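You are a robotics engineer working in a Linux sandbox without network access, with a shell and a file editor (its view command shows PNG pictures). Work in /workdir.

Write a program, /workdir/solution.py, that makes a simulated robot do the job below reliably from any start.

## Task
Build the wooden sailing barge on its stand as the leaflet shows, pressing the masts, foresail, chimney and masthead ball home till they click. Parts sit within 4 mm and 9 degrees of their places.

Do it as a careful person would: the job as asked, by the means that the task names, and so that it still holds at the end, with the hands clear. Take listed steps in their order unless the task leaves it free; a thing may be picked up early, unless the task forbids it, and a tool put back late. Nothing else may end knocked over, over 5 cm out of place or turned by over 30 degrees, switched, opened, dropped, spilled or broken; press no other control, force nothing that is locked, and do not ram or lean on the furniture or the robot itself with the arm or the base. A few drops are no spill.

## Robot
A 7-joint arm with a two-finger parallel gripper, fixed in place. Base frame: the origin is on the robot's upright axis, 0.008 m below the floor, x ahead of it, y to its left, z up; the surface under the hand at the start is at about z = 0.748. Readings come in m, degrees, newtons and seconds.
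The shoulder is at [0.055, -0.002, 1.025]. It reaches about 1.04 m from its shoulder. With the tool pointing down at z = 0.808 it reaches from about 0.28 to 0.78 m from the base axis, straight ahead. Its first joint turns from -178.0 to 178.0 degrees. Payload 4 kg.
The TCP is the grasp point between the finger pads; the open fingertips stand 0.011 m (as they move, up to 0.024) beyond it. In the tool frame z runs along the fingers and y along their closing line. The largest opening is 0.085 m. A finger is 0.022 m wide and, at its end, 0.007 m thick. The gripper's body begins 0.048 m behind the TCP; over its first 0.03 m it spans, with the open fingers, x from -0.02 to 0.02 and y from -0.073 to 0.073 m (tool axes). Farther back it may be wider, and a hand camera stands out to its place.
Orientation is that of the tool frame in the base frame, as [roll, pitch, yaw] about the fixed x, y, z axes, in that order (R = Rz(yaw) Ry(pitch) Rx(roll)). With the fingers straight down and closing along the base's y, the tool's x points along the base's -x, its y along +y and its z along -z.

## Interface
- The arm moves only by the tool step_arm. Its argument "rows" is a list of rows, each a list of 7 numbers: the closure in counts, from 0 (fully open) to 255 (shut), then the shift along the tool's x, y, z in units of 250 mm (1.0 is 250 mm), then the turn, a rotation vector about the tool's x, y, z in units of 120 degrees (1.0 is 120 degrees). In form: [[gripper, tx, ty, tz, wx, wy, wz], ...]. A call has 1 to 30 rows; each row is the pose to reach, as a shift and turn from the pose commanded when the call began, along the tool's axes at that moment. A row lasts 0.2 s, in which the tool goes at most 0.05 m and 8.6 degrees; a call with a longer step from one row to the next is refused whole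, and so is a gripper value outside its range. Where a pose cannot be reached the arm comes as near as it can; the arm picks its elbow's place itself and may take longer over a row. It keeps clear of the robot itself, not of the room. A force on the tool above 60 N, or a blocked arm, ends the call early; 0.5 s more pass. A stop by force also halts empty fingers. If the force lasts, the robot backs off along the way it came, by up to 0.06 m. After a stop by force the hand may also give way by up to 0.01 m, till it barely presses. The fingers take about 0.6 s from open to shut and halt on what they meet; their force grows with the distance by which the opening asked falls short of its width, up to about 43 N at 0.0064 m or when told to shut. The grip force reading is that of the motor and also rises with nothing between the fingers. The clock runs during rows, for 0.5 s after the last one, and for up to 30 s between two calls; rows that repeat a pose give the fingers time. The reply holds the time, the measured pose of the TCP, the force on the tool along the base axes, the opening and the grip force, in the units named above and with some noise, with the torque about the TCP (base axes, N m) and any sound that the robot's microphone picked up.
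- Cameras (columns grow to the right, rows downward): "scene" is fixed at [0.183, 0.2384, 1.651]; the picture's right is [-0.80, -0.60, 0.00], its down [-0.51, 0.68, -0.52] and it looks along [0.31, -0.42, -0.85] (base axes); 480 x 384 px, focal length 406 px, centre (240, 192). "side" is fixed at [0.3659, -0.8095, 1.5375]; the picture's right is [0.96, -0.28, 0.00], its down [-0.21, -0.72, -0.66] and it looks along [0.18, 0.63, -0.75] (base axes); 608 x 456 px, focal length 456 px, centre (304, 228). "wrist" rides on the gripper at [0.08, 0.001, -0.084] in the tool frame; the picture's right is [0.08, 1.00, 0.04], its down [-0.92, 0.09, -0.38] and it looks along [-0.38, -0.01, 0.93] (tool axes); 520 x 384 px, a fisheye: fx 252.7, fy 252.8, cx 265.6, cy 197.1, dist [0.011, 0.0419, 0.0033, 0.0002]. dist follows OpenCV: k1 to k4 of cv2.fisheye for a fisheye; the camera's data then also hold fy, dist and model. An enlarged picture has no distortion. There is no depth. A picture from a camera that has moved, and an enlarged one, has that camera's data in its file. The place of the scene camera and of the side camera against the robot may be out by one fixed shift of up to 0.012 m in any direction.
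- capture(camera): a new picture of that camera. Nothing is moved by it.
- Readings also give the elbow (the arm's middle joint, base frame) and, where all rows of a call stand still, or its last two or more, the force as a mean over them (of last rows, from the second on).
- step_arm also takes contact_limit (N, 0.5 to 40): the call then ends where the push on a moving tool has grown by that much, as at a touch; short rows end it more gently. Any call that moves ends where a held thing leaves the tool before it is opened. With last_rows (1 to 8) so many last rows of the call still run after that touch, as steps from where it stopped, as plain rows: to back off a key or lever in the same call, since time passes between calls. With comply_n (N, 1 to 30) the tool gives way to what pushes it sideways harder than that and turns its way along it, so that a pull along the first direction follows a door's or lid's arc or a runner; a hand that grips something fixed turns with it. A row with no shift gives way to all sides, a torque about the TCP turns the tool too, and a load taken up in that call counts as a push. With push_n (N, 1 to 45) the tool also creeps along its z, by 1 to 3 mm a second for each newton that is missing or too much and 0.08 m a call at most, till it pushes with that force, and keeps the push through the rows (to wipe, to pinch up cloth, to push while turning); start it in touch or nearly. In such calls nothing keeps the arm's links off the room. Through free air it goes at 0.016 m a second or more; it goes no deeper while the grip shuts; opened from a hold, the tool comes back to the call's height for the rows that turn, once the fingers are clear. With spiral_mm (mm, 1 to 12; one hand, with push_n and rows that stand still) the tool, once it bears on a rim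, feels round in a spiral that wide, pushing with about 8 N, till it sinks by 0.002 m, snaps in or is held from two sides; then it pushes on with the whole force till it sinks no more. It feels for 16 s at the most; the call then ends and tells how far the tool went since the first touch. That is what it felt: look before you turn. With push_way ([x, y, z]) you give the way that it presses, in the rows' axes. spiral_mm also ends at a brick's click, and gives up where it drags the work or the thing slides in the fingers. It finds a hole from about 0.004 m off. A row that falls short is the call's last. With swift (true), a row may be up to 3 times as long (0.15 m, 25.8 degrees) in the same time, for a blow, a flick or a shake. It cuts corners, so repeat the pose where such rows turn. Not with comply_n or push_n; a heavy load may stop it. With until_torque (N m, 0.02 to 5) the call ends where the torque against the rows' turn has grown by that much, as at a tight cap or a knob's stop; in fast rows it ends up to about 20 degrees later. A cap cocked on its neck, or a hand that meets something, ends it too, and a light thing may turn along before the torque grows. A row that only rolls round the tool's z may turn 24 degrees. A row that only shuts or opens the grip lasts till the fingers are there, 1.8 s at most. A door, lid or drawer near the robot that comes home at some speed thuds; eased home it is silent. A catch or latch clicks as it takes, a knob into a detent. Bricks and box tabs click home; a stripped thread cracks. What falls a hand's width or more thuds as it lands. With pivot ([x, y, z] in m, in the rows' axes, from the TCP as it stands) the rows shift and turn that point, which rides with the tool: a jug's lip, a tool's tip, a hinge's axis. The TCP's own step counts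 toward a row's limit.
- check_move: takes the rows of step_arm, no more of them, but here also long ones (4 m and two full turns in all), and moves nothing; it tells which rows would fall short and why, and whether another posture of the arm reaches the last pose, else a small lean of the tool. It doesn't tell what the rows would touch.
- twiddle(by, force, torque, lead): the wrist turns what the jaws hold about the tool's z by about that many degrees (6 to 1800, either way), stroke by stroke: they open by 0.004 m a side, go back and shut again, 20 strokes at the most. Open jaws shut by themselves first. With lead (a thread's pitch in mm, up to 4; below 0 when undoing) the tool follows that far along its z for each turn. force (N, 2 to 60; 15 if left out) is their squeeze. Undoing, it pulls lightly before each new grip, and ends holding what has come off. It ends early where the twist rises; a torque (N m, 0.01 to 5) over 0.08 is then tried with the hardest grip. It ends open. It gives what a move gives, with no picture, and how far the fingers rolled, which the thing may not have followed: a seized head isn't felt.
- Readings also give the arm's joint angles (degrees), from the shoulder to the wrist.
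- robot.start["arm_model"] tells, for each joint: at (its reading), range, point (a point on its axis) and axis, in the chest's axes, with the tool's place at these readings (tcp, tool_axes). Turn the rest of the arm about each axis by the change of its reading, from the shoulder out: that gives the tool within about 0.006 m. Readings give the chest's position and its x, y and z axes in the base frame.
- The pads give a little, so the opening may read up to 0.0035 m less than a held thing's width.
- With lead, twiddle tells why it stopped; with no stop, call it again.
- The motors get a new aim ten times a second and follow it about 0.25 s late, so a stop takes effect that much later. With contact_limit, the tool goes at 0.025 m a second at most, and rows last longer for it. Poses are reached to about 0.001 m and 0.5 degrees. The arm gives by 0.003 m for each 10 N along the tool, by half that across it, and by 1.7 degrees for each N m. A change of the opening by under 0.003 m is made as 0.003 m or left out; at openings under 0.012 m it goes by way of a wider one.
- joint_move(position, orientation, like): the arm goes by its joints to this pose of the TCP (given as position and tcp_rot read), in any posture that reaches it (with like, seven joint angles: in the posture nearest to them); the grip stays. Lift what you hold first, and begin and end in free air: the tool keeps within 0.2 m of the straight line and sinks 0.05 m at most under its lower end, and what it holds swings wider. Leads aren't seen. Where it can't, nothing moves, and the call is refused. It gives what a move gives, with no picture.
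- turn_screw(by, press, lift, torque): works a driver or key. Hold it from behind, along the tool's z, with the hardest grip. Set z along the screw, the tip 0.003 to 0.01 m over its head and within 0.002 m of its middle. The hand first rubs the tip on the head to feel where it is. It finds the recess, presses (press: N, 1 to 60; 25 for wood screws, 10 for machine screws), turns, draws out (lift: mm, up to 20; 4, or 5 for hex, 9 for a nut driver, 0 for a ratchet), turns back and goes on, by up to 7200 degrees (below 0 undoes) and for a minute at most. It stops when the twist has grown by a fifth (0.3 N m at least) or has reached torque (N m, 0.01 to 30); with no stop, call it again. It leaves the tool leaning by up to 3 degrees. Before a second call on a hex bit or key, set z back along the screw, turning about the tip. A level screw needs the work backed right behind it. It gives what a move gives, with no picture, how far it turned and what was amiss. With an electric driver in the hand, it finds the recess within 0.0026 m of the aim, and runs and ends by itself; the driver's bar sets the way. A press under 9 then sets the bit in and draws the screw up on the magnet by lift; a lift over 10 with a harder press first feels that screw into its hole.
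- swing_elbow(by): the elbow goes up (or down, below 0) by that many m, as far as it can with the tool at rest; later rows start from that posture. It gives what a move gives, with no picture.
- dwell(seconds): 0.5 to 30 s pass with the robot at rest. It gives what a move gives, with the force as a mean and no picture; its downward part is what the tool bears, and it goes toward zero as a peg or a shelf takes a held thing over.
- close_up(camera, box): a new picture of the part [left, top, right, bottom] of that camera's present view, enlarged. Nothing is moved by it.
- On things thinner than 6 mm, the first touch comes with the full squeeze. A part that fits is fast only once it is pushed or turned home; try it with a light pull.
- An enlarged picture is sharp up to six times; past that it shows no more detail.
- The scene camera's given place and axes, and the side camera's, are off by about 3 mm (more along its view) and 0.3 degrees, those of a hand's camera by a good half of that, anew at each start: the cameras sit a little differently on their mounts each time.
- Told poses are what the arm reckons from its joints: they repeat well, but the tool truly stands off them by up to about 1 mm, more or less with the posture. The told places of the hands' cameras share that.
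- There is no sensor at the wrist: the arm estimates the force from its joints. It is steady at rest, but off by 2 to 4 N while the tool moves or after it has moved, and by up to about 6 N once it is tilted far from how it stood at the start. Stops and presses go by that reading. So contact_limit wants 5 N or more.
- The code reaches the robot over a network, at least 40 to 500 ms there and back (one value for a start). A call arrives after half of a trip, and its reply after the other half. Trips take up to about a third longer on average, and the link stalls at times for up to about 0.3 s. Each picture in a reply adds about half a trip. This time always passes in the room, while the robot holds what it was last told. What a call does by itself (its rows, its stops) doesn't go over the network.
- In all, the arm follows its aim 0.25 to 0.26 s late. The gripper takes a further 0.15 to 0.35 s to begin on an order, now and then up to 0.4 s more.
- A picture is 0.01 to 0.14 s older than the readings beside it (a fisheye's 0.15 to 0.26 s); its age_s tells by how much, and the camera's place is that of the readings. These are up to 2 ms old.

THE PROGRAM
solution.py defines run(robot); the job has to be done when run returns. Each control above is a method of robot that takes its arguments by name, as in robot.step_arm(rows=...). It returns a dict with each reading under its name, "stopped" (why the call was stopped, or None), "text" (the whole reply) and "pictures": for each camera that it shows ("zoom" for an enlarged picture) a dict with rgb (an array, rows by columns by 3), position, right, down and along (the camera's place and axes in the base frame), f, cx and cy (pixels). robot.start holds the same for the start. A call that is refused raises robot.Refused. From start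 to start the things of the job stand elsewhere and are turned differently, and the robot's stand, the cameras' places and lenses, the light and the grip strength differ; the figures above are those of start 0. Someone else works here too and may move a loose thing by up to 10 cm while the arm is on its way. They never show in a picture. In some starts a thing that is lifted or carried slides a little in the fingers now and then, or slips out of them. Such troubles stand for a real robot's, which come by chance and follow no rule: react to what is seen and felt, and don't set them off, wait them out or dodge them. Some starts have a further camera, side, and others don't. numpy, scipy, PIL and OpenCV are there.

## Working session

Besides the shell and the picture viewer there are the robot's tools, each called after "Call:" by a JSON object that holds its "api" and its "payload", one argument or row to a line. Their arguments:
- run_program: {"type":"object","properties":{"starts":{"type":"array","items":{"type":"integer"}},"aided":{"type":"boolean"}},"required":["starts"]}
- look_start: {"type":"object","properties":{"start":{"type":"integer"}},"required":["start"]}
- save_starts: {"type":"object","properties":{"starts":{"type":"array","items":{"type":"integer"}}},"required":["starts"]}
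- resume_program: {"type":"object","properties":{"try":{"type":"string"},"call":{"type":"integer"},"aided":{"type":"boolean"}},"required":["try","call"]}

Start 0 reads:
t: 0.0
position: [0.2322, -0.3968, 1.0583]
tcp_rot: [180.0, 0.0, -180.0]
force: [0.0, 0.0, 0.0]
torque: [0.0, 0.0, 0.0]
opening: 0.0852
gripper_force: 0.1
joint angles: [-65.1, 17.1, 2.2, 83.8, -0.7, 79.1, -112.6]
elbow: [0.107, -0.114, 1.4268]
chest position: [0.0, -0.0, 1.0248]
chest axes: [[1.0, 0.0, 0.0], [0.0, 1.0, 0.0], [0.0, 0.0, 1.0]]
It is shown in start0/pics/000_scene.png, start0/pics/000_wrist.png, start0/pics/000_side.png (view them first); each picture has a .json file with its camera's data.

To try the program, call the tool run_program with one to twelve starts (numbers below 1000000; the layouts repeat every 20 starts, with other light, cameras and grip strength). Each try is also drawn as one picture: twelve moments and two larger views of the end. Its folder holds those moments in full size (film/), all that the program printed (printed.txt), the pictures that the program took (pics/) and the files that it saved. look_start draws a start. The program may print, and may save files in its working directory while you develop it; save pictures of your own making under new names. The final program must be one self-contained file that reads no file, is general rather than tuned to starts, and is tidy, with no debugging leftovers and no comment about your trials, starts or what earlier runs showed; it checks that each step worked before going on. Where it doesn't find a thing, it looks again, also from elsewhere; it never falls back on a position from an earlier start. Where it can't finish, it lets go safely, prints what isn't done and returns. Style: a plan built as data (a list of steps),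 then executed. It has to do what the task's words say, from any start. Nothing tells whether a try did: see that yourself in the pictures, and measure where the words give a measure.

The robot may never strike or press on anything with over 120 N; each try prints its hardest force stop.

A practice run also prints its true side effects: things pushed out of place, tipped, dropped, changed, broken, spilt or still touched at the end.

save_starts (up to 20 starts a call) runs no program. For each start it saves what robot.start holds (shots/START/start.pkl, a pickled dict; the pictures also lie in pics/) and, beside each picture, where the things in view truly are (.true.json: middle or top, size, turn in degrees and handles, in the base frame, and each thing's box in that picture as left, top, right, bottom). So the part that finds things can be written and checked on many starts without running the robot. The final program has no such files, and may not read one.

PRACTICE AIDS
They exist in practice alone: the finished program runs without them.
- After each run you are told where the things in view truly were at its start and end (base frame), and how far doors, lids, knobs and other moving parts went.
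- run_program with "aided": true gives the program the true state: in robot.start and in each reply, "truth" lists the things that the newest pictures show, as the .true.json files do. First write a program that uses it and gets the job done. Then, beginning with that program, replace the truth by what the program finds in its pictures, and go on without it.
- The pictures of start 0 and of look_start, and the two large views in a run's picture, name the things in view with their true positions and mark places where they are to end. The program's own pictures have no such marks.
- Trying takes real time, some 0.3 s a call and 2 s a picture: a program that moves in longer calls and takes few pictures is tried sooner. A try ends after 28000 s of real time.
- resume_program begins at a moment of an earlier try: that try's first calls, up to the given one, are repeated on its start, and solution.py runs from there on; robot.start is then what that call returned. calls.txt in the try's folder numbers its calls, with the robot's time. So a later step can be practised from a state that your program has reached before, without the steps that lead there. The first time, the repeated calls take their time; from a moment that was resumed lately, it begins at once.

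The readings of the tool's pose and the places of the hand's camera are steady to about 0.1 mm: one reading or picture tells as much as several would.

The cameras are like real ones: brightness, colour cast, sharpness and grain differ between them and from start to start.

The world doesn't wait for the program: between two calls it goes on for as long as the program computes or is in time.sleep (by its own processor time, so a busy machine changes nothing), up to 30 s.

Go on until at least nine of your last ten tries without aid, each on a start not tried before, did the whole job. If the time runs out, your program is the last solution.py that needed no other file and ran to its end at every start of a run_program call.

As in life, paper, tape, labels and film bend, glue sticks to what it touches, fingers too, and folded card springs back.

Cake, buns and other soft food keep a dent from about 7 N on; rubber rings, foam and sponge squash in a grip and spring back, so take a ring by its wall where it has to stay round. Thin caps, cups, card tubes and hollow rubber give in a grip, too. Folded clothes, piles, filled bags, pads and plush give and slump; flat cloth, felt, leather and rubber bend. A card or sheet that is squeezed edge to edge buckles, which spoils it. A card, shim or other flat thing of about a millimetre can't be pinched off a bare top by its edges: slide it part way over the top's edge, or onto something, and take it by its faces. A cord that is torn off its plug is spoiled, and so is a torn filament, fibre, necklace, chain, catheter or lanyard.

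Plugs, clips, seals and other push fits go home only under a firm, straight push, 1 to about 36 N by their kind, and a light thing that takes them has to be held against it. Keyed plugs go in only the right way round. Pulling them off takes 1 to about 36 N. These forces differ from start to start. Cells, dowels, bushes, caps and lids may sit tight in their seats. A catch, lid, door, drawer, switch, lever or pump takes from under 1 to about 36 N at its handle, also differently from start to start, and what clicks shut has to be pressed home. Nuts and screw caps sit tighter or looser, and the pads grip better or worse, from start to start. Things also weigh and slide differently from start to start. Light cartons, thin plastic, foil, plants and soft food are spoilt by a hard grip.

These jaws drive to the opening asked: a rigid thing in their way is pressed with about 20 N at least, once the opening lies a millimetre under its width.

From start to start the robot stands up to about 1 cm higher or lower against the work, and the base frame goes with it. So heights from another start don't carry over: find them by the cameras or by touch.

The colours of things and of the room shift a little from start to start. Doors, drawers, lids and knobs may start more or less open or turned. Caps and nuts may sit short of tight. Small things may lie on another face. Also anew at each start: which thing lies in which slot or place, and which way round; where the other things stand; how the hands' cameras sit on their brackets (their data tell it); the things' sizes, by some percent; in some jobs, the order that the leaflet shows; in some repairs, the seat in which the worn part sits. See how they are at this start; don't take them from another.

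```bash
cd /workdir; ls -laR . | head -50; for f in start0/pics/*.json; do echo $f; cat $f; echo; done; nproc; free -g; python3 -c "import cv2,scipy,numpy;print(cv2.__version__,scipy.__version__,numpy.__version__)"
```

```text
.:
total 16
drwxr-xr-x  4 agent agent 4096 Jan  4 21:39 .
drwxr-xr-x 22 root  root  4096 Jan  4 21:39 ..
drwxr-xr-x  2 agent agent 4096 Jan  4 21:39 pics
drwxr-xr-x  3 agent agent 4096 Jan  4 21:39 start0

./pics:
total 8
drwxr-xr-x 2 agent agent 4096 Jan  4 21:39 .
drwxr-xr-x 4 agent agent 4096 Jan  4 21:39 ..

./start0:
total 12
drwxr-xr-x 3 agent agent 4096 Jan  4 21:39 .
drwxr-xr-x 4 agent agent 4096 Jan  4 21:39 ..
drwxr-xr-x 2 agent agent 4096 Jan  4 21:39 pics

./start0/pics:
total 1168
drwxr-xr-x 2 agent agent   4096 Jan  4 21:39 .
drwxr-xr-x 3 agent agent   4096 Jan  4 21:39 ..
-rw-r--r-- 1 agent agent    196 Jan  1  1970 000_scene.json
-rw-r--r-- 1 agent agent 351356 Jan  1  1970 000_scene.png
-rw-r--r-- 1 agent agent    199 Jan  1  1970 000_side.json
-rw-r--r-- 1 agent agent 494348 Jan  1  1970 000_side.png
-rw-r--r-- 1 agent agent    274 Jan  1  1970 000_wrist.json
-rw-r--r-- 1 agent agent 325367 Jan  1  1970 000_wrist.png
start0/pics/000_scene.json
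{"position": [0.183, 0.2384, 1.651], "right": [-0.8012, -0.5984, 0.0], "down": [-0.5112, 0.6845, -0.5197], "along": [0.311, -0.4164, -0.8543], "f": 406.2, "cx": 240.0, "cy": 192.0, "age_s": 0.084}
start0/pics/000_side.json
{"position": [0.3659, -0.8095, 1.5375], "right": [0.9609, -0.2769, 0.0], "down": [-0.2084, -0.7232, -0.6585], "along": [0.1823, 0.6327, -0.7526], "f": 455.6, "cx": 304.0, "cy": 228.0, "age_s": 0.102}
start0/pics/000_wrist.json
{"position": [0.1517, -0.3948, 1.1425], "right": [-0.0803, 0.9959, -0.0429], "down": [0.9227, 0.0905, 0.3749], "along": [0.3772, -0.0096, -0.926], "f": 252.7, "cx": 265.6, "cy": 197.1, "fy": 252.8, "dist": [0.011, 0.0419, 0.0033, 0.0002], "model": "fisheye", "age_s": 0.245}
2
               total        used        free      shared  buff/cache   available
Mem:               3           0           3           0           0           3
Swap:              0           0           0
4.12.0 1.16.1 2.3.5
```

View /workdir/start0/pics/000_scene.png

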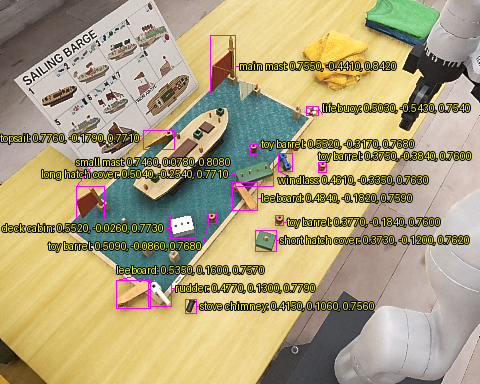

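View /workdir/start0/pics/000_wrist.png

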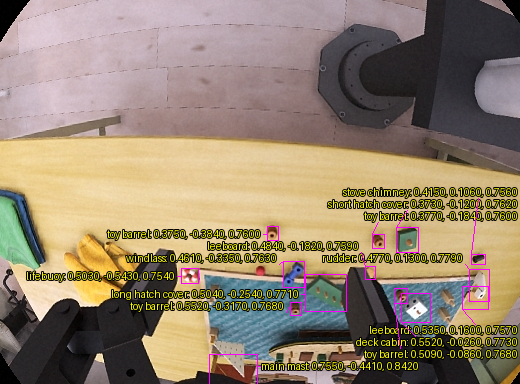

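View /workdir/start0/pics/000_side.png

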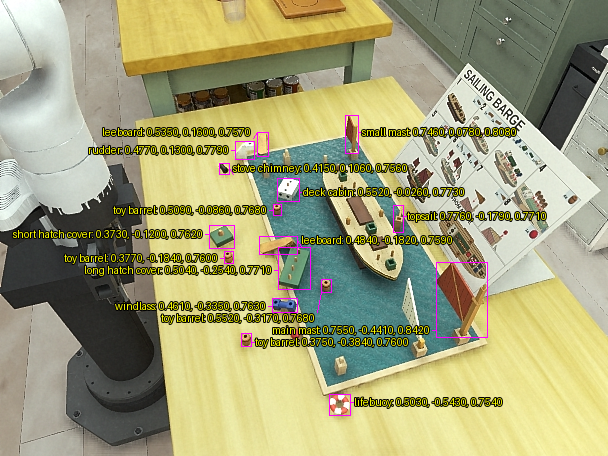

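Call:
{"api": "save_starts", "payload": {
  "starts": [0,1,2,3,4,5,6,7,8,9,10,11,12,13,14,15,16,17,18,19]
}}

```text
shots/0: start.pkl, pics/000_scene.true.json, pics/000_wrist.true.json, pics/000_side.true.json
shots/1: start.pkl, pics/000_scene.true.json, pics/000_wrist.true.json, pics/000_side.true.json
shots/2: start.pkl, pics/000_scene.true.json, pics/000_wrist.true.json, pics/000_side.true.json
shots/3: start.pkl, pics/000_scene.true.json, pics/000_wrist.true.json, pics/000_side.true.json
shots/4: start.pkl, pics/000_scene.true.json, pics/000_wrist.true.json, pics/000_side.true.json
shots/5: start.pkl, pics/000_scene.true.json, pics/000_wrist.true.json, pics/000_side.true.json
shots/6: start.pkl, pics/000_scene.true.json, pics/000_wrist.true.json, pics/000_side.true.json
shots/7: start.pkl, pics/000_scene.true.json, pics/000_wrist.true.json, pics/000_side.true.json
shots/8: start.pkl, pics/000_scene.true.json, pics/000_wrist.true.json, pics/000_side.true.json
shots/9: start.pkl, pics/000_scene.true.json, pics/000_wrist.true.json, pics/000_side.true.json
shots/10: start.pkl, pics/000_scene.true.json, pics/000_wrist.true.json, pics/000_side.true.json
shots/11: start.pkl, pics/000_scene.true.json, pics/000_wrist.true.json, pics/000_side.true.json
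shots/12: start.pkl, pics/000_scene.true.json, pics/000_wrist.true.json, pics/000_side.true.json
shots/13: start.pkl, pics/000_scene.true.json, pics/000_wrist.true.json, pics/000_side.true.json
shots/14: start.pkl, pics/000_scene.true.json, pics/000_wrist.true.json, pics/000_side.true.json
shots/15: start.pkl, pics/000_scene.true.json, pics/000_wrist.true.json, pics/000_side.true.json
shots/16: start.pkl, pics/000_scene.true.json, pics/000_wrist.true.json, pics/000_side.true.json
shots/17: start.pkl, pics/000_scene.true.json, pics/000_wrist.true.json, pics/000_side.true.json
shots/18: start.pkl, pics/000_scene.true.json, pics/000_wrist.true.json, pics/000_side.true.json
shots/19: start.pkl, pics/000_scene.true.json, pics/000_wrist.true.json, pics/000_side.true.json
```

Call:
{"api": "look_start", "payload": {
  "start": 1
}}

```text
t: 0.0
position: [0.5049, -0.2012, 1.0259]
tcp_rot: [-180.0, 0.0, -180.0]
force: [0.1, 0.0, 0.1]
torque: [0.0, 0.02, -0.01]
opening: 0.085
gripper_force: 0.1
joint angles: [-1.0, 28.1, 38.5, 78.2, -17.4, 79.6, -140.7]
elbow: [0.2622, -0.01, 1.394]
chest position: [-0.0001, -0.0001, 1.0249]
chest axes: [[1.0, -0.0002, 0.0], [0.0002, 1.0, 0.0], [0.0, 0.0, 1.0]]
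pictures: runs/002_start1/pics/000_scene.png, runs/002_start1/pics/000_wrist.png, runs/002_start1/pics/000_side.png
```

```bash
cd /workdir; ls -R shots/0 runs; python3 -c "
import json,pickle
for c in ['scene','side','wrist']:
    d=json.load(open('shots/0/pics/000_%s.true.json'%c))
    print(c,type(d))
    if isinstance(d,dict):
        for k,v in d.items():
            if isinstance(v,list):
                print(k)
                for x in v: print('  ',x)
            else: print(k,v)
    else:
        for x in d: print(x)
s=pickle.load(open('shots/0/start.pkl','rb'))
for k,v in s.items():
    if k=='pictures':
        for c,p in v.items(): print(c,{a:(b if a!='rgb' else b.shape) for a,b in p.items()})
    else: print(k,v)
"
```

```text
runs:
002_start1

runs/002_start1:
pics

runs/002_start1/pics:
000_scene.json
000_scene.png
000_side.json
000_side.png
000_wrist.json
000_wrist.png

shots/0:
pics
start.pkl

shots/0/pics:
000_scene.json
000_scene.png
000_scene.true.json
000_side.json
000_side.png
000_side.true.json
000_wrist.json
000_wrist.png
000_wrist.true.json
scene <class 'dict'>
time_s 0.0
things
   {'name': 'rudder', 'centre': [0.477, 0.13, 0.779], 'size': [0.05, 0.017, 0.044], 'yaw': -7.0, 'tilt': 0, 'foot_top_z': [0.757, 0.801], 'box': [148, 281, 171, 306]}
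   {'name': 'leeboard', 'centre': [0.535, 0.16, 0.757], 'size': [0.075, 0.025, 0.042], 'yaw': 54.0, 'tilt': 90, 'foot_top_z': [0.738, 0.776], 'box': [116, 280, 150, 308]}
   {'name': 'leeboard', 'centre': [0.484, -0.182, 0.759], 'size': [0.075, 0.025, 0.042], 'yaw': 7.0, 'tilt': 90, 'foot_top_z': [0.731, 0.787], 'box': [232, 182, 257, 210]}
   {'name': 'deck cabin', 'centre': [0.552, -0.026, 0.773], 'size': [0.038, 0.05, 0.031], 'yaw': 142.0, 'tilt': 0, 'foot_top_z': [0.757, 0.788], 'box': [170, 215, 195, 238]}
   {'name': 'long hatch cover', 'centre': [0.504, -0.254, 0.771], 'size': [0.091, 0.042, 0.029], 'yaw': -122.0, 'tilt': 0, 'foot_top_z': [0.757, 0.786], 'box': [235, 161, 273, 186]}
   {'name': 'toy barrel', 'centre': [0.552, -0.317, 0.768], 'size': [0.019, 0.018, 0.023], 'yaw': -142.0, 'tilt': 0, 'foot_top_z': [0.757, 0.78], 'box': [250, 144, 257, 154]}
   {'name': 'toy barrel', 'centre': [0.509, -0.086, 0.768], 'size': [0.019, 0.018, 0.023], 'yaw': 4.0, 'tilt': 0, 'foot_top_z': [0.757, 0.78], 'box': [208, 213, 216, 223]}
   {'name': 'toy barrel', 'centre': [0.375, -0.384, 0.76], 'size': [0.019, 0.018, 0.023], 'yaw': 22.0, 'tilt': 0, 'foot_top_z': [0.748, 0.771], 'box': [318, 162, 326, 172]}
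   {'name': 'toy barrel', 'centre': [0.377, -0.184, 0.76], 'size': [0.019, 0.018, 0.023], 'yaw': 145.0, 'tilt': 0, 'foot_top_z': [0.748, 0.771], 'box': [275, 215, 283, 225]}
   {'name': 'short hatch cover', 'centre': [0.373, -0.12, 0.762], 'size': [0.038, 0.042, 0.028], 'yaw': -72.0, 'tilt': 0, 'foot_top_z': [0.748, 0.776], 'box': [255, 230, 276, 251]}
   {'name': 'lifebuoy', 'centre': [0.503, -0.543, 0.754], 'size': [0.035, 0.033, 0.01], 'yaw': -98.0, 'tilt': 0, 'foot_top_z': [0.748, 0.759], 'box': [306, 106, 318, 115]}
   {'name': 'windlass', 'centre': [0.461, -0.335, 0.763], 'size': [0.017, 0.044, 0.019], 'yaw': -119.0, 'tilt': 13, 'foot_top_z': [0.748, 0.778], 'box': [278, 153, 292, 171]}
   {'name': 'topsail', 'centre': [0.776, -0.179, 0.771], 'size': [0.09, 0.015, 0.033], 'yaw': -123.0, 'tilt': 5, 'foot_top_z': [0.75, 0.792], 'box': [143, 130, 174, 149]}
   {'name': 'stove chimney', 'centre': [0.415, 0.106, 0.756], 'size': [0.016, 0.015, 0.026], 'yaw': 18.0, 'tilt': 88, 'foot_top_z': [0.747, 0.764], 'box': [185, 299, 196, 313]}
   {'name': 'small mast', 'centre': [0.746, 0.078, 0.808], 'size': [0.061, 0.008, 0.103], 'yaw': -89.0, 'tilt': 2, 'foot_top_z': [0.755, 0.86], 'box': [76, 186, 104, 219]}
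   {'name': 'main mast', 'centre': [0.755, -0.441, 0.842], 'size': [0.114, 0.015, 0.172], 'yaw': -89.0, 'tilt': 2, 'foot_top_z': [0.754, 0.93], 'box': [210, 35, 235, 93]}
side <class 'dict'>
time_s 0.0
things
   {'name': 'rudder', 'centre': [0.477, 0.13, 0.779], 'size': [0.05, 0.017, 0.044], 'yaw': -7.0, 'tilt': 0, 'foot_top_z': [0.757, 0.801], 'box': [235, 141, 254, 159]}
   {'name': 'leeboard', 'centre': [0.535, 0.16, 0.757], 'size': [0.075, 0.025, 0.042], 'yaw': 54.0, 'tilt': 90, 'foot_top_z': [0.738, 0.776], 'box': [257, 132, 268, 156]}
   {'name': 'leeboard', 'centre': [0.484, -0.182, 0.759], 'size': [0.075, 0.025, 0.042], 'yaw': 7.0, 'tilt': 90, 'foot_top_z': [0.731, 0.787], 'box': [259, 236, 297, 254]}
   {'name': 'deck cabin', 'centre': [0.552, -0.026, 0.773], 'size': [0.038, 0.05, 0.031], 'yaw': 142.0, 'tilt': 0, 'foot_top_z': [0.757, 0.788], 'box': [277, 178, 299, 201]}
   {'name': 'long hatch cover', 'centre': [0.504, -0.254, 0.771], 'size': [0.091, 0.042, 0.029], 'yaw': -122.0, 'tilt': 0, 'foot_top_z': [0.757, 0.786], 'box': [278, 247, 310, 289]}
   {'name': 'toy barrel', 'centre': [0.552, -0.317, 0.768], 'size': [0.019, 0.018, 0.023], 'yaw': -142.0, 'tilt': 0, 'foot_top_z': [0.757, 0.78], 'box': [321, 279, 331, 292]}
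   {'name': 'toy barrel', 'centre': [0.509, -0.086, 0.768], 'size': [0.019, 0.018, 0.023], 'yaw': 4.0, 'tilt': 0, 'foot_top_z': [0.757, 0.78], 'box': [273, 204, 281, 215]}
   {'name': 'toy barrel', 'centre': [0.375, -0.384, 0.76], 'size': [0.019, 0.018, 0.023], 'yaw': 22.0, 'tilt': 0, 'foot_top_z': [0.748, 0.771], 'box': [241, 333, 251, 346]}
   {'name': 'toy barrel', 'centre': [0.377, -0.184, 0.76], 'size': [0.019, 0.018, 0.023], 'yaw': 145.0, 'tilt': 0, 'foot_top_z': [0.748, 0.771], 'box': [224, 251, 233, 263]}
   {'name': 'short hatch cover', 'centre': [0.373, -0.12, 0.762], 'size': [0.038, 0.042, 0.028], 'yaw': -72.0, 'tilt': 0, 'foot_top_z': [0.748, 0.776], 'box': [209, 225, 234, 248]}
   {'name': 'lifebuoy', 'centre': [0.503, -0.543, 0.754], 'size': [0.035, 0.033, 0.01], 'yaw': -98.0, 'tilt': 0, 'foot_top_z': [0.748, 0.759], 'box': [329, 394, 350, 415]}
   {'name': 'windlass', 'centre': [0.461, -0.335, 0.763], 'size': [0.017, 0.044, 0.019], 'yaw': -119.0, 'tilt': 13, 'foot_top_z': [0.748, 0.778], 'box': [272, 298, 297, 312]}
   {'name': 'topsail', 'centre': [0.776, -0.179, 0.771], 'size': [0.09, 0.015, 0.033], 'yaw': -123.0, 'tilt': 5, 'foot_top_z': [0.75, 0.792], 'box': [393, 205, 403, 232]}
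   {'name': 'stove chimney', 'centre': [0.415, 0.106, 0.756], 'size': [0.016, 0.015, 0.026], 'yaw': 18.0, 'tilt': 88, 'foot_top_z': [0.747, 0.764], 'box': [219, 163, 229, 174]}
   {'name': 'small mast', 'centre': [0.746, 0.078, 0.808], 'size': [0.061, 0.008, 0.103], 'yaw': -89.0, 'tilt': 2, 'foot_top_z': [0.755, 0.86], 'box': [345, 115, 358, 153]}
   {'name': 'main mast', 'centre': [0.755, -0.441, 0.842], 'size': [0.114, 0.015, 0.172], 'yaw': -89.0, 'tilt': 2, 'foot_top_z': [0.754, 0.93], 'box': [436, 262, 487, 337]}
wrist <class 'dict'>
time_s 0.0
things
   {'name': 'rudder', 'centre': [0.477, 0.13, 0.779], 'size': [0.05, 0.017, 0.044], 'yaw': -7.0, 'tilt': 0, 'foot_top_z': [0.757, 0.801], 'box': [469, 269, 489, 301]}
   {'name': 'leeboard', 'centre': [0.535, 0.16, 0.757], 'size': [0.075, 0.025, 0.042], 'yaw': 54.0, 'tilt': 90, 'foot_top_z': [0.738, 0.776], 'box': [462, 286, 488, 309]}
   {'name': 'leeboard', 'centre': [0.484, -0.182, 0.759], 'size': [0.075, 0.025, 0.042], 'yaw': 7.0, 'tilt': 90, 'foot_top_z': [0.731, 0.787], 'box': [365, 266, 375, 279]}
   {'name': 'deck cabin', 'centre': [0.552, -0.026, 0.773], 'size': [0.038, 0.05, 0.031], 'yaw': 142.0, 'tilt': 0, 'foot_top_z': [0.757, 0.788], 'box': [401, 293, 430, 322]}
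   {'name': 'long hatch cover', 'centre': [0.504, -0.254, 0.771], 'size': [0.091, 0.042, 0.029], 'yaw': -122.0, 'tilt': 0, 'foot_top_z': [0.757, 0.786], 'box': [305, 274, 346, 311]}
   {'name': 'toy barrel', 'centre': [0.552, -0.317, 0.768], 'size': [0.019, 0.018, 0.023], 'yaw': -142.0, 'tilt': 0, 'foot_top_z': [0.757, 0.78], 'box': [290, 302, 301, 315]}
   {'name': 'toy barrel', 'centre': [0.509, -0.086, 0.768], 'size': [0.019, 0.018, 0.023], 'yaw': 4.0, 'tilt': 0, 'foot_top_z': [0.757, 0.78], 'box': [394, 288, 407, 303]}
   {'name': 'toy barrel', 'centre': [0.375, -0.384, 0.76], 'size': [0.019, 0.018, 0.023], 'yaw': 22.0, 'tilt': 0, 'foot_top_z': [0.748, 0.771], 'box': [267, 226, 278, 240]}
   {'name': 'toy barrel', 'centre': [0.377, -0.184, 0.76], 'size': [0.019, 0.018, 0.023], 'yaw': 145.0, 'tilt': 0, 'foot_top_z': [0.748, 0.771], 'box': [372, 234, 384, 248]}
   {'name': 'short hatch cover', 'centre': [0.373, -0.12, 0.762], 'size': [0.038, 0.042, 0.028], 'yaw': -72.0, 'tilt': 0, 'foot_top_z': [0.748, 0.776], 'box': [396, 227, 418, 252]}
   {'name': 'lifebuoy', 'centre': [0.503, -0.543, 0.754], 'size': [0.035, 0.033, 0.01], 'yaw': -98.0, 'tilt': 0, 'foot_top_z': [0.748, 0.759], 'box': [181, 268, 198, 283]}
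   {'name': 'windlass', 'centre': [0.461, -0.335, 0.763], 'size': [0.017, 0.044, 0.019], 'yaw': -119.0, 'tilt': 13, 'foot_top_z': [0.748, 0.778], 'box': [283, 261, 304, 287]}
   {'name': 'topsail', 'centre': [0.776, -0.179, 0.771], 'size': [0.09, 0.015, 0.033], 'yaw': -123.0, 'tilt': 5, 'foot_top_z': [0.75, 0.792]}
   {'name': 'stove chimney', 'centre': [0.415, 0.106, 0.756], 'size': [0.016, 0.015, 0.026], 'yaw': 18.0, 'tilt': 88, 'foot_top_z': [0.747, 0.764], 'box': [471, 254, 485, 264]}
   {'name': 'small mast', 'centre': [0.746, 0.078, 0.808], 'size': [0.061, 0.008, 0.103], 'yaw': -89.0, 'tilt': 2, 'foot_top_z': [0.755, 0.86]}
   {'name': 'main mast', 'centre': [0.755, -0.441, 0.842], 'size': [0.114, 0.015, 0.172], 'yaw': -89.0, 'tilt': 2, 'foot_top_z': [0.754, 0.93], 'box': [209, 354, 257, 384]}
stopped None
text t: 0.0
position: [0.2322, -0.3968, 1.0583]
tcp_rot: [180.0, 0.0, -180.0]
force: [0.0, 0.0, 0.0]
torque: [0.0, 0.0, 0.0]
opening: 0.0852
gripper_force: 0.1
joint angles: [-65.1, 17.1, 2.2, 83.8, -0.7, 79.1, -112.6]
elbow: [0.107, -0.114, 1.4268]
chest position: [0.0, -0.0, 1.0248]
chest axes: [[1.0, 0.0, 0.0], [0.0, 1.0, 0.0], [0.0, 0.0, 1.0]]
t 0.0
position [0.2322, -0.3968, 1.0583]
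tcp_rot [180.0, 0.0, -180.0]
force [0.0, 0.0, 0.0]
torque [0.0, 0.0, 0.0]
opening 0.0852
gripper_force 0.1
joint angles [-65.1, 17.1, 2.2, 83.8, -0.7, 79.1, -112.6]
elbow [0.107, -0.114, 1.4268]
chest position [0.0, -0.0, 1.0248]
chest axes [[1.0, 0.0, 0.0], [0.0, 1.0, 0.0], [0.0, 0.0, 1.0]]
scene {'position': array([0.183 , 0.2384, 1.651 ]), 'right': array([-0.8012, -0.5984,  0.    ]), 'down': array([-0.5112,  0.6845, -0.5197]), 'along': array([ 0.311 , -0.4164, -0.8543]), 'f': 406.2, 'cx': 240.0, 'cy': 192.0, 'age_s': 0.084, 'rgb': (384, 480, 3)}
wrist {'position': array([ 0.1517, -0.3948,  1.1425]), 'right': array([-0.0803,  0.9959, -0.0429]), 'down': array([0.9227, 0.0905, 0.3749]), 'along': array([ 0.3772, -0.0096, -0.926 ]), 'f': 252.7, 'cx': 265.6, 'cy': 197.1, 'fy': 252.8, 'dist': array([0.011 , 0.0419, 0.0033, 0.0002]), 'model': 'fisheye', 'age_s': 0.245, 'rgb': (384, 520, 3)}
side {'position': array([ 0.3659, -0.8095,  1.5375]), 'right': array([ 0.9609, -0.2769,  0.    ]), 'down': array([-0.2084, -0.7232, -0.6585]), 'along': array([ 0.1823,  0.6327, -0.7526]), 'f': 455.6, 'cx': 304.0, 'cy': 228.0, 'age_s': 0.102, 'rgb': (456, 608, 3)}
arm_model {'at': [-65.13, 17.05, 2.2, 83.81, -0.66, 79.14, -112.63], 'range': [[-175.0, 175.0], [-126.0, 126.0], [-175.0, 175.0], [2.0, 145.0], [-175.0, 175.0], [-117.0, 117.0], [-175.0, 175.0]], 'point': [[0.06, 0.0, -0.1284], [0.0551, -0.0023, 0.0], [0.0753, -0.0609, 0.2011], [0.1071, -0.1144, 0.4022], [0.1918, -0.3009, 0.3629], [0.232, -0.3968, 0.343], [0.2322, -0.3968, 0.1755]], 'axis': [[0.0, 0.0, 1.0], [0.9073, 0.4206, 0.0], [-0.1233, 0.266, -0.956], [0.922, 0.387, -0.0113], [-0.3781, 0.9064, 0.1882], [0.9229, 0.385, 0.0], [-0.0001, 0.0002, 1.0]], 'slides': [False, False, False, False, False, False, False], 'tcp': [0.2322, -0.3968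, 0.0335], 'tool_axes': [[-1.0, -0.0003, -0.0001], [-0.0003, 1.0, -0.0002], [0.0001, -0.0002, -1.0]]}
```

View /workdir/runs/002_start1/pics/000_wrist.png

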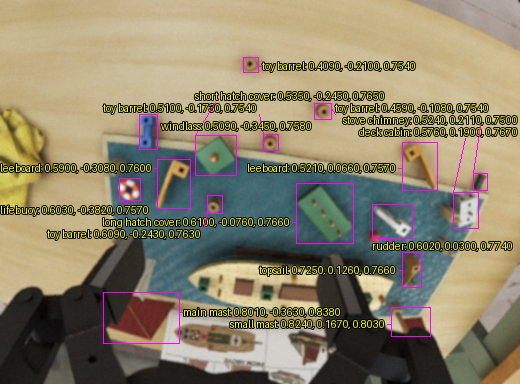

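View /workdir/runs/002_start1/pics/000_scene.png

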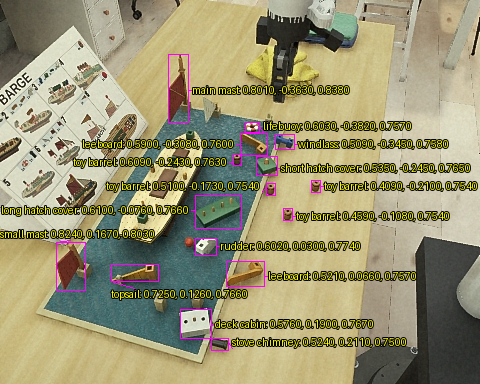

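```bash
cd /workdir; cat > solution.py <<'EOF'
import numpy as np, pickle
from PIL import Image
def run(robot):
    s=robot.start
    for t in s.get('truth',[]): print(t)
    print([k for k in s])
    for cam,box in [('side',[400,55,608,290]),('scene',[5,0,205,160]),('side',[310,150,430,300]),('scene',[125,100,240,205])]:
        r=robot.close_up(camera=cam,box=box)
        print(r['text'],{k:(v if k!='rgb' else v.shape) for k,v in r['pictures']['zoom'].items()})
        print(r.get('truth'))
EOF
python3 - <<'EOF'
from PIL import Image
for cam in ['scene','side']:
    ims=[Image.open(f'/workdir/shots/{i}/pics/000_{cam}.png').convert('RGB') for i in range(20)]
    print([im.size for im in ims])
    W,H=480,384
    for k in range(2):
        m=Image.new('RGB',(W*4,H*3))
        for j,im in enumerate(ims[k*10:k*10+10]):
            m.paste(im.resize((W,H)),((j%4)*W,(j//4)*H))
        m.save(f'/workdir/pics/m_{cam}{k}.png')
EOF
```

```text
[(480, 384), (480, 384), (480, 384), (480, 384), (480, 384), (480, 384), (480, 384), (480, 384), (480, 384), (480, 384), (480, 384), (480, 384), (480, 384), (480, 384), (480, 384), (480, 384), (480, 384), (480, 384), (480, 384), (480, 384)]
[(608, 456), (608, 456), (608, 456), (608, 456), (608, 456), (608, 456), (608, 456), (608, 456), (608, 456), (608, 456), (608, 456), (608, 456), (608, 456), (608, 456), (608, 456), (608, 456), (608, 456), (608, 456), (608, 456), (608, 456)]
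```

Call:
{"api": "run_program", "payload": {
  "starts": [0],
  "aided": true
}}

```text
start 0: the program ran to its end; ended at 3 s after 4 calls; force stops 0; side effects: none; picture: runs/003_start0/film.png
truly, at the start (base frame, m): rudder middle [0.477, 0.13, 0.779], turned -7.0 degrees; leeboard middle [0.535, 0.16, 0.757], turned 54.0 degrees; leeboard middle [0.484, -0.182, 0.759], turned 7.0 degrees; deck cabin middle [0.552, -0.026, 0.773], turned 142.0 degrees; long hatch cover middle [0.504, -0.254, 0.771], turned -122.0 degrees; toy barrel middle [0.552, -0.317, 0.768], turned -142.0 degrees; toy barrel middle [0.509, -0.086, 0.768], turned 4.0 degrees; toy barrel middle [0.375, -0.384, 0.76], turned 22.0 degrees; toy barrel middle [0.377, -0.184, 0.76], turned 145.0 degrees; short hatch cover middle [0.373, -0.12, 0.762], turned -72.0 degrees; lifebuoy middle [0.503, -0.543, 0.754], turned -98.0 degrees; windlass middle [0.461, -0.335, 0.763], turned -119.0 degrees; topsail middle [0.776, -0.179, 0.771], turned -123.0 degrees; stove chimney middle [0.415, 0.106, 0.756], turned 18.0 degrees; small mast middle [0.746, 0.078, 0.808], turned -89.0 degrees; main mast middle [0.755, -0.441, 0.842], turned -89.0 degrees
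truly, at the end (base frame, m): rudder middle [0.477, 0.13, 0.779], turned -7.0 degrees; leeboard middle [0.535, 0.16, 0.757], turned 54.0 degrees; leeboard middle [0.484, -0.182, 0.759], turned 7.0 degrees; deck cabin middle [0.552, -0.026, 0.773], turned 142.0 degrees; long hatch cover middle [0.504, -0.254, 0.771], turned -122.0 degrees; toy barrel middle [0.552, -0.317, 0.768], turned -142.0 degrees; toy barrel middle [0.509, -0.086, 0.768], turned 4.0 degrees; toy barrel middle [0.375, -0.384, 0.76], turned 22.0 degrees; toy barrel middle [0.377, -0.184, 0.76], turned 145.0 degrees; short hatch cover middle [0.373, -0.12, 0.762], turned -72.0 degrees; lifebuoy middle [0.503, -0.543, 0.754], turned -98.0 degrees; windlass middle [0.461, -0.335, 0.763], turned -119.0 degrees; topsail middle [0.776, -0.179, 0.771], turned -123.0 degrees; stove chimney middle [0.415, 0.106, 0.756], turned 18.0 degrees; small mast middle [0.746, 0.078, 0.808], turned -89.0 degrees; main mast middle [0.755, -0.441, 0.842], turned -89.0 degrees
, 'right': array([-0.8012, -0.5984,  0.    ]), 'down': array([-0.5112,  0.6845, -0.5197]), 'along': array([ 0.311 , -0.4164, -0.8543]), 'f': 1485.5, 'cx': 450.3, 'cy': 336.5, 'age_s': 0.099, 'rgb': (384, 480, 3)}
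[{'name': 'rudder', 'centre': [0.477, 0.13, 0.779], 'size': [0.05, 0.017, 0.044], 'yaw': -7.0, 'tilt': 0, 'foot_top_z': [0.757, 0.801]}, {'name': 'leeboard', 'centre': [0.535, 0.16, 0.757], 'size': [0.075, 0.025, 0.042], 'yaw': 54.0, 'tilt': 90, 'foot_top_z': [0.738, 0.776]}, {'name': 'leeboard', 'centre': [0.484, -0.182, 0.759], 'size': [0.075, 0.025, 0.042], 'yaw': 7.0, 'tilt': 90, 'foot_top_z': [0.731, 0.787]}, {'name': 'deck cabin', 'centre': [0.552, -0.026, 0.773], 'size': [0.038, 0.05, 0.031], 'yaw': 142.0, 'tilt': 0, 'foot_top_z': [0.757, 0.788]}, {'name': 'long hatch cover', 'centre': [0.504, -0.254, 0.771], 'size': [0.091, 0.042, 0.029], 'yaw': -122.0, 'tilt': 0, 'foot_top_z': [0.757, 0.786]}, {'name': 'toy barrel', 'centre': [0.552, -0.317, 0.768], 'size': [0.019, 0.018, 0.023], 'yaw': -142.0, 'tilt': 0, 'foot_top_z': [0.757, 0.78]}, {'name': 'toy barrel', 'centre': [0.509, -0.086, 0.768], 'size': [0.019, 0.018, 0.023], 'yaw': 4.0, 'tilt': 0, 'foot_top_z': [0.757, 0.78]}, {'name': 'toy barrel', 'centre': [0.375, -0.384, 0.76], 'size': [0.019, 0.018, 0.023], 'yaw': 22.0, 'tilt': 0, 'foot_top_z': [0.748, 0.771]}, {'name': 'toy barrel', 'centre': [0.377, -0.184, 0.76], 'size': [0.019, 0.018, 0.023], 'yaw': 145.0, 'tilt': 0, 'foot_top_z': [0.748, 0.771]}, {'name': 'short hatch cover', 'centre': [0.373, -0.12, 0.762], 'size': [0.038, 0.042, 0.028], 'yaw': -72.0, 'tilt': 0, 'foot_top_z': [0.748, 0.776]}, {'name': 'lifebuoy', 'centre': [0.503, -0.543, 0.754], 'size': [0.035, 0.033, 0.01], 'yaw': -98.0, 'tilt': 0, 'foot_top_z': [0.748, 0.759]}, {'name': 'windlass', 'centre': [0.461, -0.335, 0.763], 'size': [0.017, 0.044, 0.019], 'yaw': -119.0, 'tilt': 13, 'foot_top_z': [0.748, 0.778]}, {'name': 'topsail', 'centre': [0.776, -0.179, 0.771], 'size': [0.09, 0.015, 0.033],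 'yaw': -123.0, 'tilt': 5, 'foot_top_z': [0.75, 0.792]}, {'name': 'stove chimney', 'centre': [0.415, 0.106, 0.756], 'size': [0.016, 0.015, 0.026], 'yaw': 18.0, 'tilt': 88, 'foot_top_z': [0.747, 0.764]}, {'name': 'small mast', 'centre': [0.746, 0.078, 0.808], 'size': [0.061, 0.008, 0.103], 'yaw': -89.0, 'tilt': 2, 'foot_top_z': [0.755, 0.86]}, {'name': 'main mast', 'centre': [0.755, -0.441, 0.842], 'size': [0.114, 0.015, 0.172], 'yaw': -89.0, 'tilt': 2, 'foot_top_z': [0.754, 0.93]}]
```

View /workdir/pics/m_scene0.png

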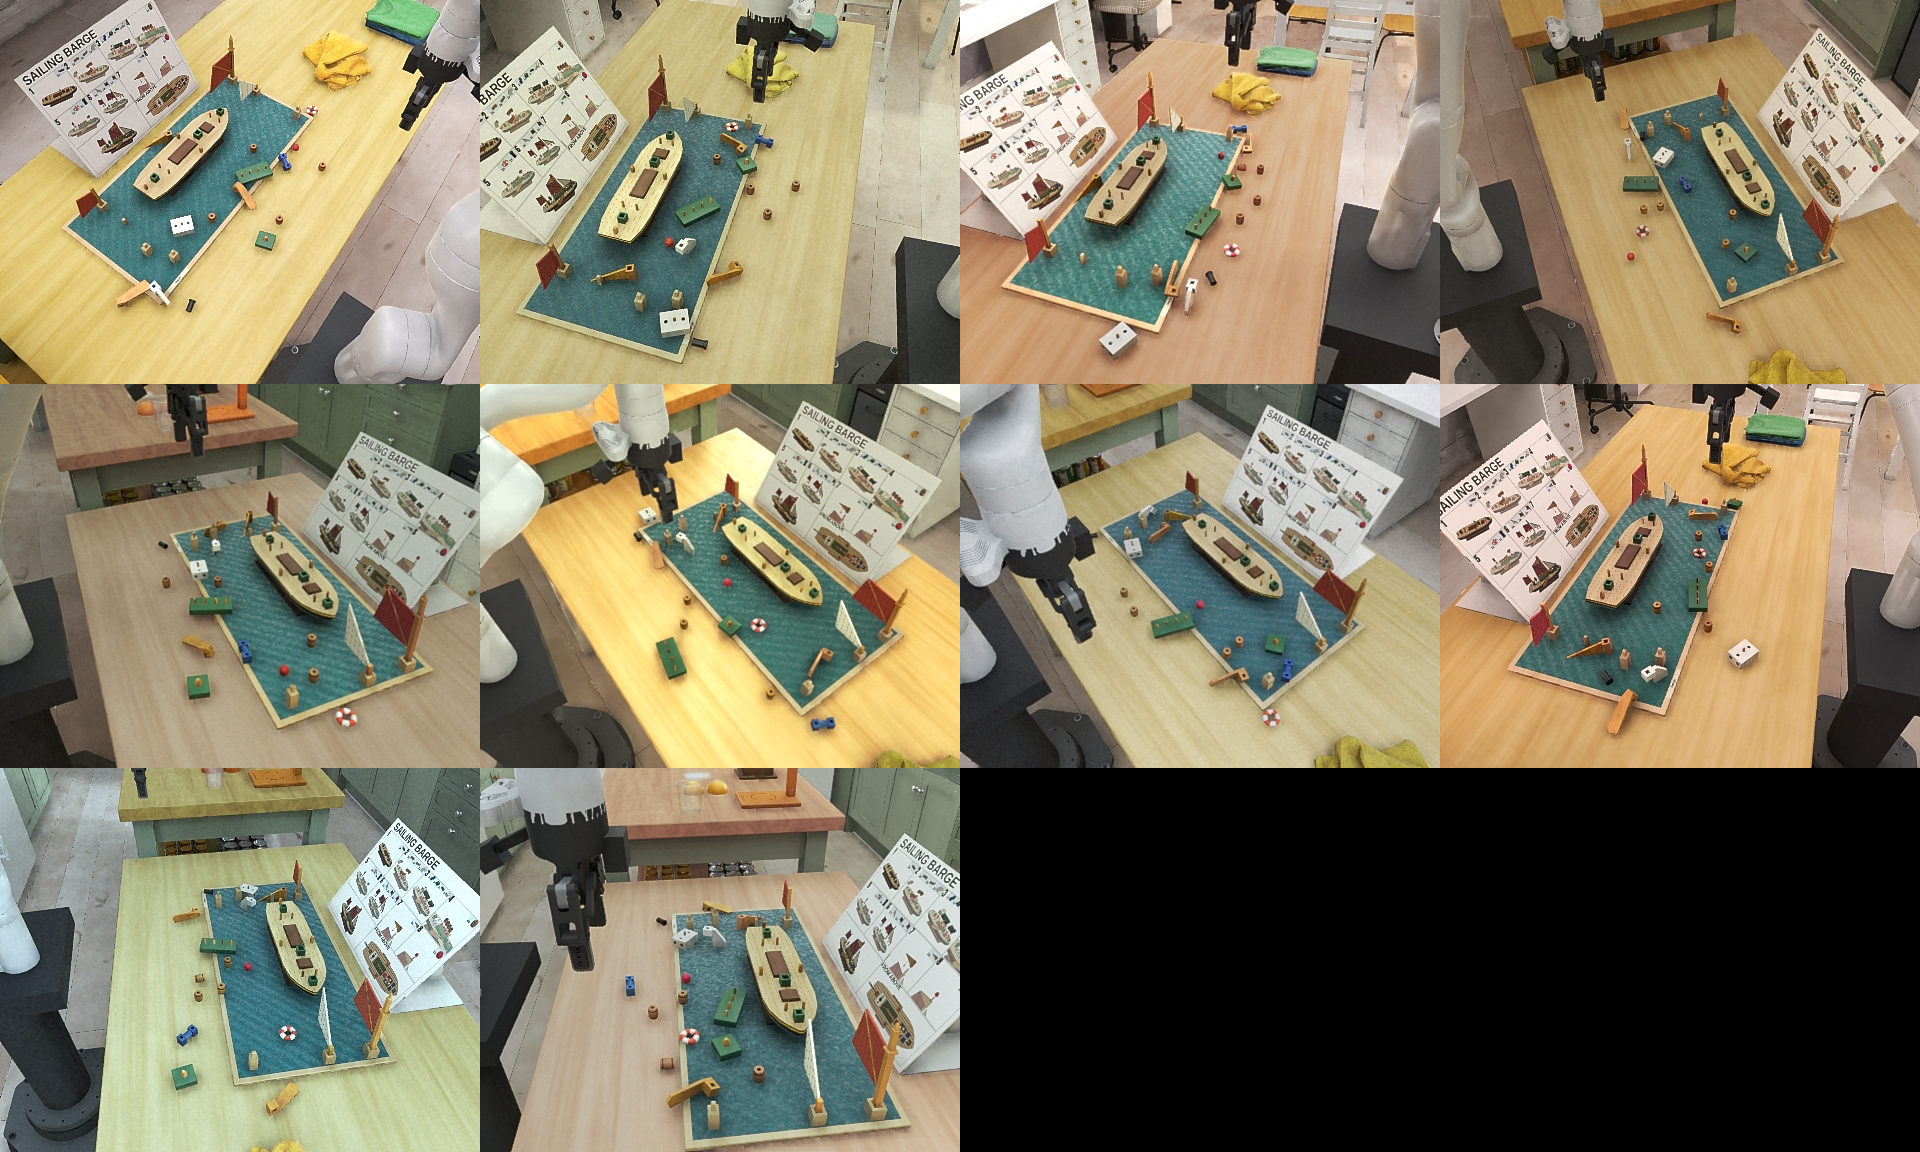

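```bash
cd /workdir; ls -R runs/003_start0; cat runs/003_start0/calls.txt; cat runs/003_start0/pics/*zoom.json
```

```text
runs/003_start0:
calls.txt
film
film.png
pics
printed.txt
solution.py

runs/003_start0/film:
00_0s.png
01_0s.png
02_0s.png
03_0s.png
04_0s.png
05_0s.png
06_3s.png
07_3s.png
08_3s.png
09_3s.png
10_3s.png
11_3s.png

runs/003_start0/pics:
000_scene.json
000_scene.png
000_side.json
000_side.png
000_wrist.json
000_wrist.png
001_zoom.json
001_zoom.png
002_zoom.json
002_zoom.png
003_zoom.json
003_zoom.png
004_zoom.json
004_zoom.png
1 0.3 s close_up
2 0.9 s close_up
3 1.5 s close_up
4 2.1 s close_up
{"position": [0.3659, -0.8095, 1.5375], "right": [0.9609, -0.2769, 0.0], "down": [-0.2084, -0.7232, -0.6585], "along": [0.1823, 0.6327, -0.7526], "f": 884.0, "cx": 18.1, "cy": 335.7, "age_s": 0.096}{"position": [0.183, 0.2384, 1.651], "right": [-0.8012, -0.5984, 0.0], "down": [-0.5112, 0.6845, -0.5197], "along": [0.311, -0.4164, -0.8543], "f": 974.8, "cx": 564.0, "cy": 460.8, "age_s": 0.074}{"position": [0.3659, -0.8095, 1.5375], "right": [0.9609, -0.2769, 0.0], "down": [-0.2084, -0.7232, -0.6585], "along": [0.1823, 0.6327, -0.7526], "f": 1385.0, "cx": 103.4, "cy": 237.1, "age_s": 0.075}{"position": [0.183, 0.2384, 1.651], "right": [-0.8012, -0.5984, 0.0], "down": [-0.5112, 0.6845, -0.5197], "along": [0.311, -0.4164, -0.8543], "f": 1485.5, "cx": 450.3, "cy": 336.5, "age_s": 0.099}
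```

View /workdir/runs/003_start0/film.png

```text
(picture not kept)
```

View /workdir/runs/003_start0/pics/002_zoom.png

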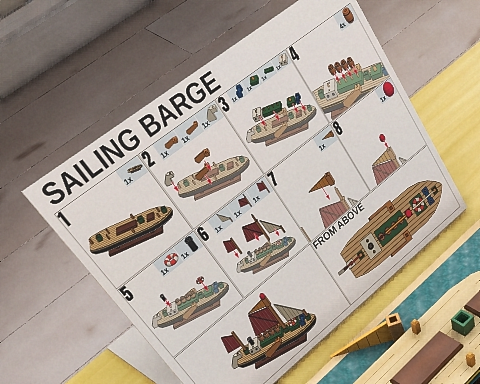

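View /workdir/runs/003_start0/pics/003_zoom.png

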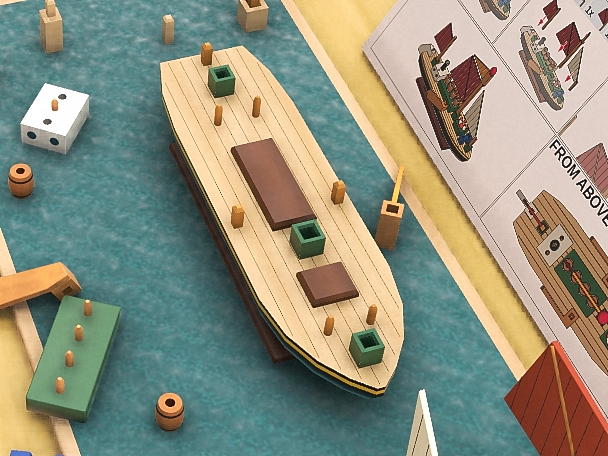

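```bash
cd /workdir; cat > solution.py <<'EOF'
import numpy as np, pickle, time
from PIL import Image
from scipy.spatial.transform import Rotation as Rot
def run(robot):
    def mosaic(cam,x0,y0,nx,ny,w,h,name):
        rows=[]
        for j in range(ny):
            row=[]
            for i in range(nx):
                t=time.time()
                r=robot.close_up(camera=cam,box=[x0+i*w,y0+j*h,x0+(i+1)*w,y0+(j+1)*h])
                z=r['pictures']['zoom']
                print(time.time()-t,z['f'],z['cx'],z['cy'])
                row.append(z['rgb'])
            rows.append(np.hstack(row))
        Image.fromarray(np.vstack(rows)).save(name)
    mosaic('scene',0,0,3,3,80,64,'leaf.png')
    r=robot.joint_move(position=[0.60,-0.2,1.05],orientation=[180,-30,180])
    print(r['text'])
    r=robot.capture(camera='wrist')
    print(r['text'])
    for box in ([130,0,390,192],[0,0,520,384],[200,100,330,196],[0,0,130,96]):
        r=robot.close_up(camera='wrist',box=box)
        print({k:(v if k!='rgb' else v.shape) for k,v in r['pictures']['zoom'].items()})
    r=robot.step_arm(rows=[[0,0,0,-0.05,0,0,0]])
    print(r['text'],r['pictures'].keys())
EOF
```

```text
(no output)
```

Call:
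{"api": "run_program", "payload": {
  "starts": [0]
}}

```text
start 0: the program crashed; ended at 7 s after 10 calls; force stops 0; side effects: none; picture: runs/004_start0/film.png
truly, at the start (base frame, m): rudder middle [0.477, 0.13, 0.779], turned -7.0 degrees; leeboard middle [0.535, 0.16, 0.757], turned 54.0 degrees; leeboard middle [0.484, -0.182, 0.759], turned 7.0 degrees; deck cabin middle [0.552, -0.026, 0.773], turned 142.0 degrees; long hatch cover middle [0.504, -0.254, 0.771], turned -122.0 degrees; toy barrel middle [0.552, -0.317, 0.768], turned -142.0 degrees; toy barrel middle [0.509, -0.086, 0.768], turned 4.0 degrees; toy barrel middle [0.375, -0.384, 0.76], turned 22.0 degrees; toy barrel middle [0.377, -0.184, 0.76], turned 145.0 degrees; short hatch cover middle [0.373, -0.12, 0.762], turned -72.0 degrees; lifebuoy middle [0.503, -0.543, 0.754], turned -98.0 degrees; windlass middle [0.461, -0.335, 0.763], turned -119.0 degrees; topsail middle [0.776, -0.179, 0.771], turned -123.0 degrees; stove chimney middle [0.415, 0.106, 0.756], turned 18.0 degrees; small mast middle [0.746, 0.078, 0.808], turned -89.0 degrees; main mast middle [0.755, -0.441, 0.842], turned -89.0 degrees
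truly, at the end (base frame, m): rudder middle [0.477, 0.13, 0.779], turned -7.0 degrees; leeboard middle [0.535, 0.16, 0.757], turned 54.0 degrees; leeboard middle [0.484, -0.182, 0.759], turned 7.0 degrees; deck cabin middle [0.552, -0.026, 0.773], turned 142.0 degrees; long hatch cover middle [0.504, -0.254, 0.771], turned -122.0 degrees; toy barrel middle [0.552, -0.317, 0.768], turned -142.0 degrees; toy barrel middle [0.509, -0.086, 0.768], turned 4.0 degrees; toy barrel middle [0.375, -0.384, 0.76], turned 22.0 degrees; toy barrel middle [0.377, -0.184, 0.76], turned 145.0 degrees; short hatch cover middle [0.373, -0.12, 0.762], turned -72.0 degrees; lifebuoy middle [0.503, -0.543, 0.754], turned -98.0 degrees; windlass middle [0.461, -0.335, 0.763], turned -119.0 degrees; topsail middle [0.776, -0.179, 0.771], turned -123.0 degrees; stove chimney middle [0.415, 0.106, 0.756], turned 18.0 degrees; small mast middle [0.746, 0.078, 0.808], turned -89.0 degrees; main mast middle [0.755, -0.441, 0.842], turned -89.0 degrees
0.5160551071166992 2437.1 1440.0 1152.0
0.6224110126495361 2437.1 960.0 1152.0
0.5672290325164795 2437.1 480.0 1152.0
0.6095092296600342 2437.1 1440.0 768.0
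0.6785435676574707 2437.1 960.0 768.0
0.5869288444519043 2437.1 480.0 768.0
0.587672233581543 2437.1 1440.0 384.0
0.6407763957977295 2437.1 960.0 384.0
0.6567318439483643 2437.1 480.0 384.0
Traceback (most recent call last):
  File "solution.py", line 18, in run
    r=robot.joint_move(position=[0.60,-0.2,1.05],orientation=[180,-30,180])
Refused: it found no way there; nothing moved
```

View /workdir/runs/004_start0/leaf.png

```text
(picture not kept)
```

Call:
{"api": "save_starts", "payload": {
  "starts": [20,21,22,23,24,25,26,27,28,29,30,31,32,33,34,35,36,37,38,39]
}}

```text
shots/20: start.pkl, pics/000_scene.true.json, pics/000_wrist.true.json, pics/000_side.true.json
shots/21: start.pkl, pics/000_scene.true.json, pics/000_wrist.true.json, pics/000_side.true.json
shots/22: start.pkl, pics/000_scene.true.json, pics/000_wrist.true.json, pics/000_side.true.json
shots/23: start.pkl, pics/000_scene.true.json, pics/000_wrist.true.json, pics/000_side.true.json
shots/24: start.pkl, pics/000_scene.true.json, pics/000_wrist.true.json, pics/000_side.true.json
shots/25: start.pkl, pics/000_scene.true.json, pics/000_wrist.true.json, pics/000_side.true.json
shots/26: start.pkl, pics/000_scene.true.json, pics/000_wrist.true.json, pics/000_side.true.json
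shots/27: start.pkl, pics/000_scene.true.json, pics/000_wrist.true.json, pics/000_side.true.json
shots/28: start.pkl, pics/000_scene.true.json, pics/000_wrist.true.json, pics/000_side.true.json
shots/29: start.pkl, pics/000_scene.true.json, pics/000_wrist.true.json, pics/000_side.true.json
shots/30: start.pkl, pics/000_scene.true.json, pics/000_wrist.true.json, pics/000_side.true.json
shots/31: start.pkl, pics/000_scene.true.json, pics/000_wrist.true.json, pics/000_side.true.json
shots/32: start.pkl, pics/000_scene.true.json, pics/000_wrist.true.json, pics/000_side.true.json
shots/33: start.pkl, pics/000_scene.true.json, pics/000_wrist.true.json, pics/000_side.true.json
shots/34: start.pkl, pics/000_scene.true.json, pics/000_wrist.true.json, pics/000_side.true.json
shots/35: start.pkl, pics/000_scene.true.json, pics/000_wrist.true.json, pics/000_side.true.json
shots/36: start.pkl, pics/000_scene.true.json, pics/000_wrist.true.json, pics/000_side.true.json
shots/37: start.pkl, pics/000_scene.true.json, pics/000_wrist.true.json, pics/000_side.true.json
shots/38: start.pkl, pics/000_scene.true.json, pics/000_wrist.true.json, pics/000_side.true.json
shots/39: start.pkl, pics/000_scene.true.json, pics/000_wrist.true.json, pics/000_side.true.json
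```

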